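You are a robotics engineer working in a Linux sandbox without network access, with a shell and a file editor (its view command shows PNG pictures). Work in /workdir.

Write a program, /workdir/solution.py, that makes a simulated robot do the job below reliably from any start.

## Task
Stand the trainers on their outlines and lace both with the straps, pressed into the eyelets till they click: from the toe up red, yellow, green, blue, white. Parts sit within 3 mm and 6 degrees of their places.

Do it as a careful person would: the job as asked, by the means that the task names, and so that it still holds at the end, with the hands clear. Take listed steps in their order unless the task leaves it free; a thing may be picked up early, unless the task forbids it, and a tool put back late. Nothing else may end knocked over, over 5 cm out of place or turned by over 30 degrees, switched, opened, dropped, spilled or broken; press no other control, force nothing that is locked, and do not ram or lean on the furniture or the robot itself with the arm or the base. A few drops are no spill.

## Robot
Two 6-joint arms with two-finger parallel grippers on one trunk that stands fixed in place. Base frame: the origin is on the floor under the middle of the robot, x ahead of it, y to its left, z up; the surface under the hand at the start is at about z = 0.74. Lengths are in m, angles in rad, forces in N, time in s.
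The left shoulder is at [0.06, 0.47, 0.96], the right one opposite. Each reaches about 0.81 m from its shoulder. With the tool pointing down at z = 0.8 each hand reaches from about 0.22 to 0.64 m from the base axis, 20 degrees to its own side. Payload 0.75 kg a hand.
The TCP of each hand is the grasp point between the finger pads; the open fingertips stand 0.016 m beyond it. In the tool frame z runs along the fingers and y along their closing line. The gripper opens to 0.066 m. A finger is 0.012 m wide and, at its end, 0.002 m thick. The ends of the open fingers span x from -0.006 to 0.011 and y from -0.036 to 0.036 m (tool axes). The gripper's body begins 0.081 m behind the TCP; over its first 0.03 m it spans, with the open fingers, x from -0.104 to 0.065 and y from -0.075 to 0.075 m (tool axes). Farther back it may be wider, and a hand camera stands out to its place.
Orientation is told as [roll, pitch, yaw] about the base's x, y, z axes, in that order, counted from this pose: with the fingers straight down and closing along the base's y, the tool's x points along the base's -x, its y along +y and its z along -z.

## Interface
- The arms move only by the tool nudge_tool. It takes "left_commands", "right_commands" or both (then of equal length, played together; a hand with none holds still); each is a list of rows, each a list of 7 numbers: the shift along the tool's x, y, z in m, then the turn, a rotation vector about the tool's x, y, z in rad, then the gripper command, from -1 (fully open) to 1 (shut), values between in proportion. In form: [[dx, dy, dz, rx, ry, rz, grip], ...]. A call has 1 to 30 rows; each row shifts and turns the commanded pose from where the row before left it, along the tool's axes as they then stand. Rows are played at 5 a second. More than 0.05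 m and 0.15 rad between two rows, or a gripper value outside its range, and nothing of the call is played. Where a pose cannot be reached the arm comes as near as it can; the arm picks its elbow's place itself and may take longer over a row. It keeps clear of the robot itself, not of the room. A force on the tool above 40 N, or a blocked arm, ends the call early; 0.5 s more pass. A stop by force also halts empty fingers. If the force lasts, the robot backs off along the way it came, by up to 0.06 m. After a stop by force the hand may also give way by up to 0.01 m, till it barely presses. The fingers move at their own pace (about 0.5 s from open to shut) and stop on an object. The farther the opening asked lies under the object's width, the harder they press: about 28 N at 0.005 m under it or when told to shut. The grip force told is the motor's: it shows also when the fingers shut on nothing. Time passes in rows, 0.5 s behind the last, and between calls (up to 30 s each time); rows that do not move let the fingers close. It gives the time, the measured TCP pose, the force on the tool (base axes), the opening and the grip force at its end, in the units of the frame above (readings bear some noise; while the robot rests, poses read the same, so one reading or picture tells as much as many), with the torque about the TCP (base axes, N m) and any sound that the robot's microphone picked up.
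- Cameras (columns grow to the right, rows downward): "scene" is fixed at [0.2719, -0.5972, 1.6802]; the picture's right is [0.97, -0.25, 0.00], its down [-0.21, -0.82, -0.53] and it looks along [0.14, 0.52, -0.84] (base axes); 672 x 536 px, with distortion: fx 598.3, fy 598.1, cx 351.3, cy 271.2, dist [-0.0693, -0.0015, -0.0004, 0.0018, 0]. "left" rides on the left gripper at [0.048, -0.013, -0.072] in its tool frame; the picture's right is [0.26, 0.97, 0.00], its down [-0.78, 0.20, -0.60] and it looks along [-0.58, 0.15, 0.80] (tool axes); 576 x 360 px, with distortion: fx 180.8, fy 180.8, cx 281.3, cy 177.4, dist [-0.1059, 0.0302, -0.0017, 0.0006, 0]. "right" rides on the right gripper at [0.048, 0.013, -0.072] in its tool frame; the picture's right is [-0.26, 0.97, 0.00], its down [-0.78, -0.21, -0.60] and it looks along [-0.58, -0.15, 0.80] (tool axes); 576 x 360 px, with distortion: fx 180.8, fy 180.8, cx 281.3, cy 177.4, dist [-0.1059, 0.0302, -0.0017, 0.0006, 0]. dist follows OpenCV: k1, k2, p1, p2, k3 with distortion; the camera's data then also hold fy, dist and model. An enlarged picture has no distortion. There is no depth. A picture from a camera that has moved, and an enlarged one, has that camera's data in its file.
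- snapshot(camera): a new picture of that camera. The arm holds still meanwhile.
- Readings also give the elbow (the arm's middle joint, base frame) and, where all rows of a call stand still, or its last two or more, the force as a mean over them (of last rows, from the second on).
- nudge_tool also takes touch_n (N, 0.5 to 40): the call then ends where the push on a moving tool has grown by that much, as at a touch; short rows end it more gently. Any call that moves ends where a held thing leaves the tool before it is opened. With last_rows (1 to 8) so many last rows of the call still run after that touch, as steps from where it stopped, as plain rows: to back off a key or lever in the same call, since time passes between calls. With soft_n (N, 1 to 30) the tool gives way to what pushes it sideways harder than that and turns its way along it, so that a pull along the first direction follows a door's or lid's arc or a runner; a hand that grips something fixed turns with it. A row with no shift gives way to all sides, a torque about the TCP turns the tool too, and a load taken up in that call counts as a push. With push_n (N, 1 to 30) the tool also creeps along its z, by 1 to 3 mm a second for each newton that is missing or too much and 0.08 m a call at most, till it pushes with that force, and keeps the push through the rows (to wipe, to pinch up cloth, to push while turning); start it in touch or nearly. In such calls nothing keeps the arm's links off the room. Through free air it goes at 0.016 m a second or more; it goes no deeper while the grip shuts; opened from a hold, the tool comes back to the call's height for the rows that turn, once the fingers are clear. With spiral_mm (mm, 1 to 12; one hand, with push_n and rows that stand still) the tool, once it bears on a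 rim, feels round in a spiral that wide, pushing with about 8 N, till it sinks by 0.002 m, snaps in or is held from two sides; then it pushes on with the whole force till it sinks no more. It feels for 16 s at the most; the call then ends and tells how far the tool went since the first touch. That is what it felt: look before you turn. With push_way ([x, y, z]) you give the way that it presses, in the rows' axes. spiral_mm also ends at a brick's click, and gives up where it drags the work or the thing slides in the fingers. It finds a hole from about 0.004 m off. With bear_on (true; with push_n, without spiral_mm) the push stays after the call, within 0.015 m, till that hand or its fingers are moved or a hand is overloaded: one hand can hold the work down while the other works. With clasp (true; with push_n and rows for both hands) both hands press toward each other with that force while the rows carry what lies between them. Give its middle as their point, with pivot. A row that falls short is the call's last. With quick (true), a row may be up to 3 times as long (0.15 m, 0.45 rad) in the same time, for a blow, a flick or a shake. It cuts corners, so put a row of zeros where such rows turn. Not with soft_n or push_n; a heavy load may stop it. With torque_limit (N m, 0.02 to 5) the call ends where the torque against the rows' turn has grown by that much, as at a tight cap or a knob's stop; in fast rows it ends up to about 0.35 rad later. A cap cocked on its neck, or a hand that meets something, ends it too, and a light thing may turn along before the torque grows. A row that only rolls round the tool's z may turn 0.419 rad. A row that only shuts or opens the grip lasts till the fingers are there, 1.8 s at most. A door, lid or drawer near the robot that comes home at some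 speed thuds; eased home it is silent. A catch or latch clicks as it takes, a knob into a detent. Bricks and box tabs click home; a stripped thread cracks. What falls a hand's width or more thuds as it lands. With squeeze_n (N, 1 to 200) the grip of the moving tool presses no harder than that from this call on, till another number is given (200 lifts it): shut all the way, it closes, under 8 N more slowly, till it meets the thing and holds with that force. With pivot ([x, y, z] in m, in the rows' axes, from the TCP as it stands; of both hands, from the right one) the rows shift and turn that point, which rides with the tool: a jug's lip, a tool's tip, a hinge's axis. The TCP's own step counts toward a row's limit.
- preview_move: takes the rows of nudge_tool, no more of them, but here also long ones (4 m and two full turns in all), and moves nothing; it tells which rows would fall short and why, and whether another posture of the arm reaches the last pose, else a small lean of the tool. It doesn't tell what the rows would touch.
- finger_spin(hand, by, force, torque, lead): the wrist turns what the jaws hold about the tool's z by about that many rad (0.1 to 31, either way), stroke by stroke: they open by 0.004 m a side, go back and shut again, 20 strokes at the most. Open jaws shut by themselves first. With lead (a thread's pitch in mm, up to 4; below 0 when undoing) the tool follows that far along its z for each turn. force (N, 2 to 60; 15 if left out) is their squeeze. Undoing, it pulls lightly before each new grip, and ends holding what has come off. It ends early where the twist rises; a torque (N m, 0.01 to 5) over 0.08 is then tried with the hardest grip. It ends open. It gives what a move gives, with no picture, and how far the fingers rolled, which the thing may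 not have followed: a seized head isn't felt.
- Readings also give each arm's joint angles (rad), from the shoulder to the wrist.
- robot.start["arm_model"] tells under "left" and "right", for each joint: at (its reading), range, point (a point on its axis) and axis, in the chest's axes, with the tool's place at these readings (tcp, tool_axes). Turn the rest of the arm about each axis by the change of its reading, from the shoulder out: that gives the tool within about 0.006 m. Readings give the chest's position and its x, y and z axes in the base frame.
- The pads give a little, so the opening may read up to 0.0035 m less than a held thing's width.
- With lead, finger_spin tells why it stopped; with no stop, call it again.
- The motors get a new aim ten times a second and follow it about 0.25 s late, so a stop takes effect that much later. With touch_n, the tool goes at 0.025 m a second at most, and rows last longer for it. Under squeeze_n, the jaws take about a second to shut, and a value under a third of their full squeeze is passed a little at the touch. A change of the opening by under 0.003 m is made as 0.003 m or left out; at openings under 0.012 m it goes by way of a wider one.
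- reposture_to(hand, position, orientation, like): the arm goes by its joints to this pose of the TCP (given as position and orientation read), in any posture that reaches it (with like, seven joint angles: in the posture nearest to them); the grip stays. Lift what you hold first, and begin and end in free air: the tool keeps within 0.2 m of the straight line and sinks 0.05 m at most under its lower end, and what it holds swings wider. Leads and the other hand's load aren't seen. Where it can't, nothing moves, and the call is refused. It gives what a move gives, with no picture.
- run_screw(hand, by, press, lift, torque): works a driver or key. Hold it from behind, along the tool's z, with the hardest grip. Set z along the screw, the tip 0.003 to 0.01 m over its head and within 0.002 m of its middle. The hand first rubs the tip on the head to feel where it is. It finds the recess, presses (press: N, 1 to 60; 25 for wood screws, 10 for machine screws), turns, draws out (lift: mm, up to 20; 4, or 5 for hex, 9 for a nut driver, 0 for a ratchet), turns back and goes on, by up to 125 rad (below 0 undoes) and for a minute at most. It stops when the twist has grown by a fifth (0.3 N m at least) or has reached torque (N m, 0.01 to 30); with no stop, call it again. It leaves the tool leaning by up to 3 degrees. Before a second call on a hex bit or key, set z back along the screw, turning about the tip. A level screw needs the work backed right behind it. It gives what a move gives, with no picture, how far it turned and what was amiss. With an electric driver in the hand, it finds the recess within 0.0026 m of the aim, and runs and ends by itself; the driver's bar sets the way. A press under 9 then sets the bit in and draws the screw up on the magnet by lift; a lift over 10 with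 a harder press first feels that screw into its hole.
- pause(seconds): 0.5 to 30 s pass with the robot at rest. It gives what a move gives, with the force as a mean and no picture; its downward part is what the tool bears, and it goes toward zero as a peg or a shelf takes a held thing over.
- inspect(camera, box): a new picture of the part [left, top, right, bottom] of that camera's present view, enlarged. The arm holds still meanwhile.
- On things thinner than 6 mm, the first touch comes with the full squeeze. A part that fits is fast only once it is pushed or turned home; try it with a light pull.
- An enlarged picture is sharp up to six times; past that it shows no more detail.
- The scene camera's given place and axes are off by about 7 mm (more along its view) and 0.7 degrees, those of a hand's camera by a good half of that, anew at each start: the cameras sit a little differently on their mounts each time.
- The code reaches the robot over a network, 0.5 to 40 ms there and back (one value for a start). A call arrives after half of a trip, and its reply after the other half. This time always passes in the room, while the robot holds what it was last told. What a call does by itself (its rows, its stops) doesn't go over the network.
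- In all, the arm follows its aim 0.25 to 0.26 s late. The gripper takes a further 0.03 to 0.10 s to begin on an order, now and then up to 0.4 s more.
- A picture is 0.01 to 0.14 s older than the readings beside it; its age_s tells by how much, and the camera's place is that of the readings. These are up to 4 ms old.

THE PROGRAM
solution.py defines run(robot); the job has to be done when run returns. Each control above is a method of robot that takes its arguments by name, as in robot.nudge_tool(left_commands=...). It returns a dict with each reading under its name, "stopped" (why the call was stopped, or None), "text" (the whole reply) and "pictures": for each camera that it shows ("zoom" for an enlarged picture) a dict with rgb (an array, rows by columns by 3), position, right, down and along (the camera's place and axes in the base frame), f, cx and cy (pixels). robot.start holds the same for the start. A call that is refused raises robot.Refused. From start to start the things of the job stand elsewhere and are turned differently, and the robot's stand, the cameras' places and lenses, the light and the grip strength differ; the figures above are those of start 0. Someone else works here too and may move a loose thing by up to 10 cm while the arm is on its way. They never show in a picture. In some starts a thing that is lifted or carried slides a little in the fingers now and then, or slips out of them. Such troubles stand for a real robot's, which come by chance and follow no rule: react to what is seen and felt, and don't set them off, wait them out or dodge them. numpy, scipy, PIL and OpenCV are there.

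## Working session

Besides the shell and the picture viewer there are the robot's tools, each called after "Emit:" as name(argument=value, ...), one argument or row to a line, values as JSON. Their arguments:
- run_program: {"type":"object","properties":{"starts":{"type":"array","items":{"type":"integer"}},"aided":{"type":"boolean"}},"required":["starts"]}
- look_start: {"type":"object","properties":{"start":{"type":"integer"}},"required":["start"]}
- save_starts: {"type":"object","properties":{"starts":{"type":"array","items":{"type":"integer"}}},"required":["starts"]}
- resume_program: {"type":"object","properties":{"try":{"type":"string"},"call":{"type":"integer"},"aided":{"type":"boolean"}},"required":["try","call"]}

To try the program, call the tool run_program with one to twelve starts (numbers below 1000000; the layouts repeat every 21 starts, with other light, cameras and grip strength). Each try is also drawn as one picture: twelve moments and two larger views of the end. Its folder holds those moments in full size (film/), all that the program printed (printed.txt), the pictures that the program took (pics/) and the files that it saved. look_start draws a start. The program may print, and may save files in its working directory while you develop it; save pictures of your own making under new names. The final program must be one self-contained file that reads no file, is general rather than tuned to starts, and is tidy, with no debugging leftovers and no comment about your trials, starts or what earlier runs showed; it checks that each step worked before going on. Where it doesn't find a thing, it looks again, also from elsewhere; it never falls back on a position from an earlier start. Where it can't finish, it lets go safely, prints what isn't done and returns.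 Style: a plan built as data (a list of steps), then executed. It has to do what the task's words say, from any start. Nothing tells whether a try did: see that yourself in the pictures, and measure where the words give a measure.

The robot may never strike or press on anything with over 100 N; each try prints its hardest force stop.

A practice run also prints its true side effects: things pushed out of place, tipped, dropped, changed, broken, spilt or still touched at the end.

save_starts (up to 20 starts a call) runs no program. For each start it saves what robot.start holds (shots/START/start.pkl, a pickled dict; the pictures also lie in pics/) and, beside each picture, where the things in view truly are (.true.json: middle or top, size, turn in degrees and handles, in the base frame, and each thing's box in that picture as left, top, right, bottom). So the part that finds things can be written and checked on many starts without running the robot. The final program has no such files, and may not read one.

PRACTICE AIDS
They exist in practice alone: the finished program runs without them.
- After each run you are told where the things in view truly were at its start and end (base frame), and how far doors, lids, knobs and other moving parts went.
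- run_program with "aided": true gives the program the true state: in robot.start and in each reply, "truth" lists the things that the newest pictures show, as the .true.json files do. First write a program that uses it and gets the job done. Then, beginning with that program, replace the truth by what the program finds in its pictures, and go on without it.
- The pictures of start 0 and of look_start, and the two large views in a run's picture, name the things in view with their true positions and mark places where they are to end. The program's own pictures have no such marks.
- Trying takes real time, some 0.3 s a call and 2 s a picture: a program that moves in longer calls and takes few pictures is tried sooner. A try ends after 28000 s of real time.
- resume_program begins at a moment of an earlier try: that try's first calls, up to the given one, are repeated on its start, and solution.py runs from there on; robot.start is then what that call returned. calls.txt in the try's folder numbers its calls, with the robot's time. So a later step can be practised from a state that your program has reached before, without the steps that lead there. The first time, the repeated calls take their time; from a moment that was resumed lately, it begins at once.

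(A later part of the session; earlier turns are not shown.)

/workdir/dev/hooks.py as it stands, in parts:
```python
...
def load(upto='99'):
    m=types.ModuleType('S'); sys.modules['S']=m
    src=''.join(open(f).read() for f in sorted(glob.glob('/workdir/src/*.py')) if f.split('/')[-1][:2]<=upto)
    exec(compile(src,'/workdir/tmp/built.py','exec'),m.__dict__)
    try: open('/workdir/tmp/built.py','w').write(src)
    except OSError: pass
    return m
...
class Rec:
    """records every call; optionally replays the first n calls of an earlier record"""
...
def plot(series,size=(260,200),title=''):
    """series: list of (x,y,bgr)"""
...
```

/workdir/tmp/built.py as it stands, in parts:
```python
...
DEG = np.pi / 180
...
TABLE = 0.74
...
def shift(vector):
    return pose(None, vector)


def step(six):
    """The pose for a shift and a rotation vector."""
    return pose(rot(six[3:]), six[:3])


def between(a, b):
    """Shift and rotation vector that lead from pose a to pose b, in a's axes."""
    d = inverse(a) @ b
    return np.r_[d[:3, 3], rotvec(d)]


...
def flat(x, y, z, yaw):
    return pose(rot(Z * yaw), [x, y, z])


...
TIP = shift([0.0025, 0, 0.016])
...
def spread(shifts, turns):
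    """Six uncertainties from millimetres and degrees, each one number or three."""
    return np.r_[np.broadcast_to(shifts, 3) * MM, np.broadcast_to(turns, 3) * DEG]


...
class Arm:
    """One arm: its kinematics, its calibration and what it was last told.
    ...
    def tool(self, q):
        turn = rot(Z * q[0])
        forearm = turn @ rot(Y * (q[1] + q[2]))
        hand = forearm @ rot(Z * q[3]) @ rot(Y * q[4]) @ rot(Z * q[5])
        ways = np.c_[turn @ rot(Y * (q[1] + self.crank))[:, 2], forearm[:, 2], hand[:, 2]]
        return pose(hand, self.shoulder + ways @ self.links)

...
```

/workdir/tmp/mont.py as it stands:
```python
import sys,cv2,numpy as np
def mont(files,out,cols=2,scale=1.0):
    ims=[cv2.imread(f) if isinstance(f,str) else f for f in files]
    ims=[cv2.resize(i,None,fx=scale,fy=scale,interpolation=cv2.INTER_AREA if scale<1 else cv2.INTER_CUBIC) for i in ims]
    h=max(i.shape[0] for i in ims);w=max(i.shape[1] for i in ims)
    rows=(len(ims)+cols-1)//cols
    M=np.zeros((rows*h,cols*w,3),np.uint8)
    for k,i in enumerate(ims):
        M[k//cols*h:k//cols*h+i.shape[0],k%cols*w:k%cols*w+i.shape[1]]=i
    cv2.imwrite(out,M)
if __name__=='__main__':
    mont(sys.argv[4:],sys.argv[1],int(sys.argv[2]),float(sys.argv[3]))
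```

Emit:
run_program(
  starts=[0],
)

```text
start 0: the program ran to its end; ended at 69 s after 86 calls; force stops 0; side effects: none; picture: runs/014_start0/film.png
truly, at the start (base frame, m): washed left trainer middle [0.566, -0.241, 0.801], turned 89.0 degrees; washed right trainer middle [0.59, 0.174, 0.801], turned 87.0 degrees; red lace strap middle [0.525, -0.363, 0.757], turned -90.0 degrees; yellow lace strap middle [0.605, -0.363, 0.757], turned -90.0 degrees; green lace strap middle [0.697, -0.355, 0.744], turned -44.0 degrees; blue lace strap middle [0.339, -0.15, 0.744], turned -175.0 degrees; white lace strap middle [0.356, -0.347, 0.744], turned 43.0 degrees; red lace strap middle [0.286, 0.176, 0.744], turned -124.0 degrees; green lace strap middle [0.307, 0.299, 0.744], turned -9.0 degrees; blue lace strap middle [0.485, 0.303, 0.757], turned -90.0 degrees; white lace strap middle [0.386, 0.144, 0.744], turned -74.0 degrees; tongue of the washed left trainer middle [0.568, -0.243, 0.828], turned to -0.0 degrees (shut 0.0, open 50.0); tongue of the washed right trainer middle [0.592, 0.175, 0.828], turned to -0.0 degrees (shut 0.0, open 50.0); pleated air filter middle [0.435, -0.53, 0.75], turned -90.0 degrees; cartridge cap middle [0.6, -0.457, 0.753], turned -90.0 degrees; filter grille middle [0.518, -0.53, 0.747], turned -90.0 degrees
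truly, at the end (base frame, m): washed left trainer middle [0.566, -0.241, 0.801], turned 89.0 degrees; washed right trainer middle [0.59, 0.174, 0.801], turned 87.0 degrees; red lace strap middle [0.525, -0.363, 0.757], turned -90.0 degrees; yellow lace strap middle [0.605, -0.363, 0.757], turned -90.0 degrees; green lace strap middle [0.697, -0.355, 0.744], turned -44.0 degrees; blue lace strap middle [0.339, -0.15, 0.744], turned -175.0 degrees; white lace strap middle [0.356, -0.347, 0.744], turned 43.0 degrees; red lace strap middle [0.286, 0.176, 0.744], turned -124.0 degrees; green lace strap middle [0.307, 0.299, 0.744], turned -9.0 degrees; blue lace strap middle [0.485, 0.303, 0.757], turned -90.0 degrees; white lace strap middle [0.386, 0.144, 0.744], turned -74.0 degrees; tongue of the washed right trainer middle [0.592, 0.175, 0.828], turned to -0.0 degrees (shut 0.0, open 50.0); leaflet middle [0.849, -0.03, 0.882], turned -90.0 degrees; tongue of the washed left trainer middle [0.568, -0.243, 0.828], turned to -0.0 degrees (shut 0.0, open 50.0); pleated air filter middle [0.435, -0.53, 0.75], turned -90.0 degrees; blue foam bottle middle [0.53, 0.415, 0.793], turned -90.0 degrees
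truly, parts that move: tongue of the washed left trainer turns from 0 (shut) to 50 (open) degrees: -0 at the start, -0 to -0 on the way, -0 at the end; tongue of the washed right trainer turns from 0 (shut) to 50 (open) degrees: -0 at the start, -0 to -0 on the way, -0 at the end
```

```bash
cd /workdir && cat > tmp/f4.py <<'E'
import sys; sys.path.insert(0,'/workdir/dev')
from hooks import *
q0,L=pickle.load(open('runs/014_start0/steps.pkl','rb')); ims=[]
for tag in['j5','j2','j1','j0','z']:
    A=np.array([l[1]-q0 for l in L if l[0]==tag])*1e3; Q=np.array([l[2]-q0 for l in L if l[0]==tag])*1e3; n=np.arange(len(A))
    for j in range(6): ims.append(plot([(n,A[:,j],(0,0,255)),(n,Q[:,j],(255,0,0))],(230,160),f'{tag} j{j}'))
mont(ims,'tmp/m.png',6,1)
E
python tmp/f4.py
```

```text
(no output)
```

View /workdir/tmp/m.png

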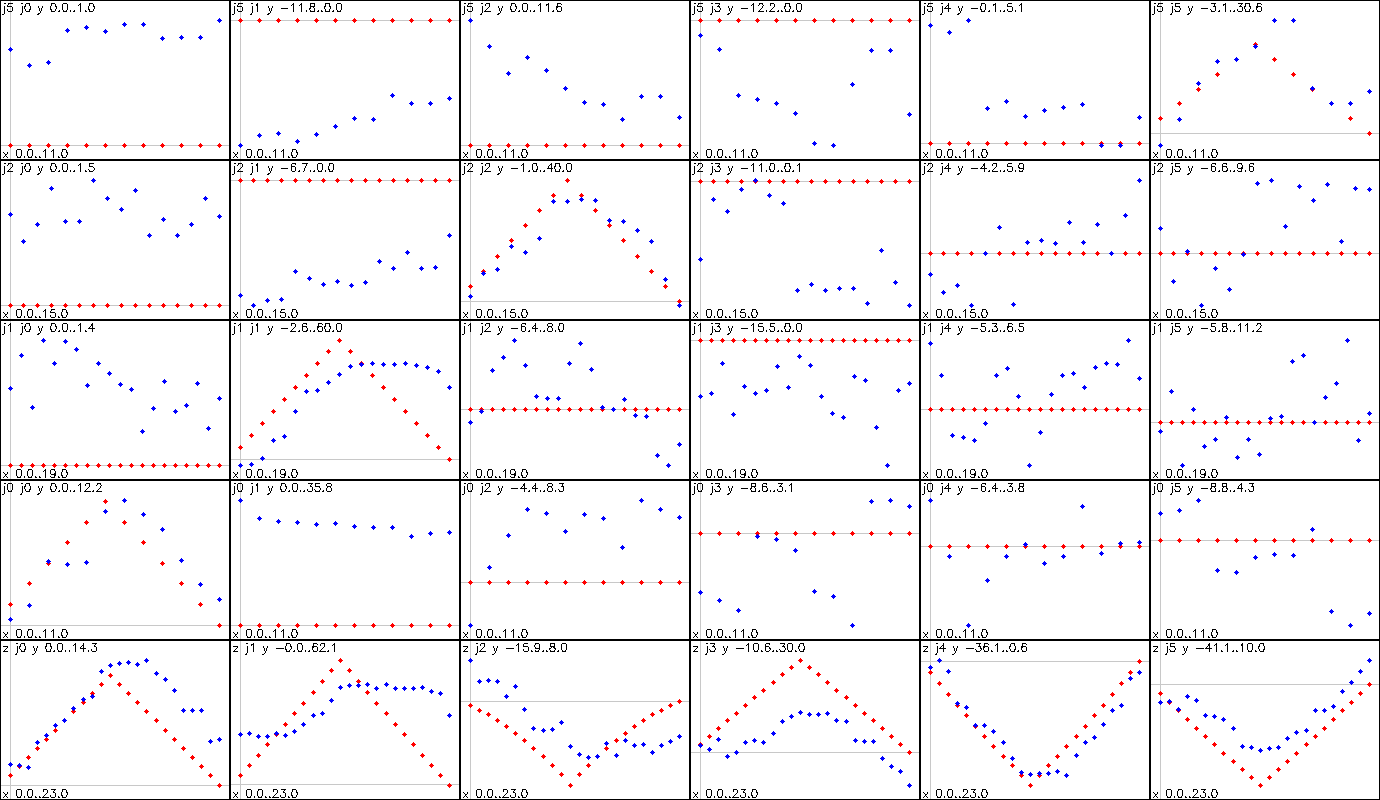

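```bash
cd /workdir
cat > tmp/ba2.py <<'E'
import sys; sys.path.insert(0,'/workdir/dev')
from hooks import *
S=load(); globals().update({k:v for k,v in S.__dict__.items() if not k.startswith('__')})
class R: start=pickle.load(open('shots/0/start.pkl','rb'))
D=[]
for run in(0,7,12):
    for nm,mount,(F,B) in pickle.load(open(f'runs/013_start{run}/views.pkl','rb')):
        if (run,nm)==(12,'right'): pass
        R.start=pickle.load(open(f'shots/{run}/start.pkl','rb')); a=Arm(R,nm); a.mount=mount; D.append((run,a,[f for f in F if f[3]>.9],B))
def sq(I,floor):
    C=np.linalg.inv(I)+np.diag(floor**2); return np.linalg.cholesky(np.linalg.inv(C)).T
def res(x,verbose=False):
    out=[]; se,so,zb=x[:3]
    for k,(run,a,F,B) in enumerate(D):
        y=x[3+k*18:21+k*18]; out+=[y[:6]/(1.7*DEG),y[12:18]/spread(1,0.25)]
        for G,T,s,mid in((F,flat(y[6],y[7],TABLE,y[8]),se,shift(Z*.1)),(B,flat(y[9],y[10],zb,y[11]),so,np.eye(4))):
            for q,seen,I,_ in G:
                sn=seen.copy(); sn[:3,3]*=1+s; m=mid.copy(); m[:3,3]*=1+s
                d=between(T@m,a.tool(q+y[:6])@TIP@a.mount@step(y[12:18])@sn@m); out.append(d/spread(.6,.25))
                if verbose: print('   ',(d[:3]*1e3).round(1),np.degrees(d[3:]).round(2))
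        if verbose: print(run,a.name,np.degrees(y[:6]).round(1),y[6:8].round(4),y[9:11].round(4),np.degrees(y[[8,11]]).round(1),(y[12:15]*1e3).round(1))
    return np.concatenate(out)
x=np.r_[0,0,.75,np.concatenate([np.r_[np.zeros(6),.57,a.side*.2,0,.56,a.side*.06-.03,0,np.zeros(6)] for _,a,_,_ in D])]
r=least_squares(res,x,x_scale=.01,loss='soft_l1'); res(r.x,True); print(r.x[:3],np.sqrt(np.diag(np.linalg.inv(r.jac.T@r.jac)))[:3])
E
python tmp/ba2.py | tail -32
```

```text
    [-0.1  0.2  0.3] [-0.08 -0.02  0.01]
    [-0.1  0.   0. ] [0.66 0.25 0.1 ]
    [ 0.2 -0.5  0.2] [-0.54  0.17  0.02]
    [-0.   0.1  0. ] [ 0.06 -0.07  0.02]
    [-0.1  0.3  0.1] [-0.16 -0.19 -0.04]
0 right [-0.  -0.2  0.  -0.3 -1.7 -0.6] [ 0.5724 -0.2425] [ 0.5673 -0.098 ] [-0.8 -0. ] [ 0.5 -0.4 -0.1]
    [ 0.2  0.1 -0.1] [ 0.02 -0.02  0.16]
    [-0.   0.1  0.5] [-0.16 -0.31  0.01]
    [-0.1 -0.3  0.4] [-0.73  0.32 -0.17]
    [-0.2  0.1  0.1] [ 0.61 -0.05  0.01]
    [ 0.   0.1 -0.4] [ 0.01 -0.11 -0.03]
    [ 0.1 -0.2 -0.7] [ 0.25 -0.29  0.03]
7 left [-0.  -0.  -0.5 -3.1  0.5  2.7] [0.5883 0.202 ] [0.5541 0.0765] [-3.6 -1. ] [-0.   0.  -0.3]
    [-0.  -0.  -0.2] [ 0.08 -0.1  -0.  ]
    [ 0.2 -0.3  0.1] [-0.18  0.17  0.01]
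    [-0.2 -0.   0.4] [ 0.08  0.04 -0.03]
    [-0.   0.3 -0.2] [-0.02  0.04  0.02]
7 right [-0.   0.1 -0.1 -1.2  1.8  1.1] [ 0.5147 -0.2024] [ 0.5573 -0.0494] [0.9 0.2] [0.3 0.1 0.2]
    [-0. -0. -0.] [-0.01 -0.3   0.  ]
    [0.1 0.2 0.4] [0.38 0.04 0.02]
    [ 0.2  0.2 -0.4] [-0.06 -0.02 -0.01]
    [-0.3 -0.5 -0.1] [ 0.05 -0.16 -0.  ]
12 left [-0.  -0.6  0.3 -4.6  0.6 -1.4] [0.5845 0.1555] [0.5453 0.0222] [-3.5 -1.7] [-0.   0.5  0.1]
    [ 0.1  0.2 -0.9] [-0.15  0.09 -0.08]
    [-0.2 -0.1 -0.2] [ 0.1  -0.31  0.04]
    [-0.2 -0.1  0.9] [-0.04 -0.07 -0.01]
    [ 0.3  0.  -0.3] [0.32 0.41 0.05]
    [-0.  -0.1  0.6] [-0.67  0.25  0.08]
    [-0.2  0.   0.2] [-0.03  0.12 -0.06]
    [ 0.2  0.1 -0.1] [-0.35 -0.02 -0.02]
12 right [ 0.  -0.  -0.1 -2.1  0.3  0.2] [ 0.4467 -0.2363] [ 0.5634 -0.1054] [-1.8 -0.5] [-1.7 -2.2  0.2]
[0.004  0.0104 0.7543] [0.0025 0.0033 0.0009]
```

```bash
cd /workdir && python - <<'E'
import json,glob
n=0;st=0
for i in range(20):
    T={}
    for f in glob.glob(f'shots/{i}/pics/*.true.json'):
        for x in json.load(open(f))['things']: T[x['name'],tuple(x['centre'])]=x
    for x in T.values():
        if 'strap' in x['name']:
            n+=1; reg=x['centre'][2]>.75 and x['yaw']==-90 and x['tilt']==0; st+=reg
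            if not reg and not(abs(x['centre'][2]-.744)<.0011 and abs(x['tilt']-90)<4): print(i,x['name'][:6],x['centre'],x['yaw'],x['tilt'],x['foot_top_z'])
print(n,st)
E
```

```text
4 red la [0.427, -0.386, 0.757] -22.0 0 [0.745, 0.769]
5 blue l [0.512, -0.359, 0.758] -96.0 0 [0.746, 0.77]
8 blue l [0.469, 0.275, 0.757] -172.0 0 [0.745, 0.769]
12 blue l [0.573, -0.32, 0.757] -23.0 0 [0.745, 0.769]
13 white  [0.5, 0.349, 0.755] -30.0 11 [0.739, 0.771]
14 green  [0.487, -0.361, 0.758] 119.0 0 [0.746, 0.77]
17 green  [0.443, -0.339, 0.757] 18.0 1 [0.745, 0.769]
18 blue l [0.445, -0.361, 0.758] -108.0 0 [0.746, 0.769]
18 yellow [0.47, 0.304, 0.758] 76.0 0 [0.746, 0.769]
192 38
```

```bash
cd /workdir && python tmp/mont.py tmp/m.jpg 3 0.62 runs/004_start0/z_gl.png runs/004_start0/z_gr.png runs/004_start0/z_gr2.png runs/007_start0/z_finf-90.png runs/007_start0/z_finf0.png runs/007_start0/z_rack.png && python - <<'E'
import cv2,numpy as np
im=cv2.imread('/workdir/tmp/m.jpg'); cv2.imwrite('/workdir/tmp/m.jpg',((im/255.)**.65*255).astype(np.uint8))
E
```

```text
(no output)
```

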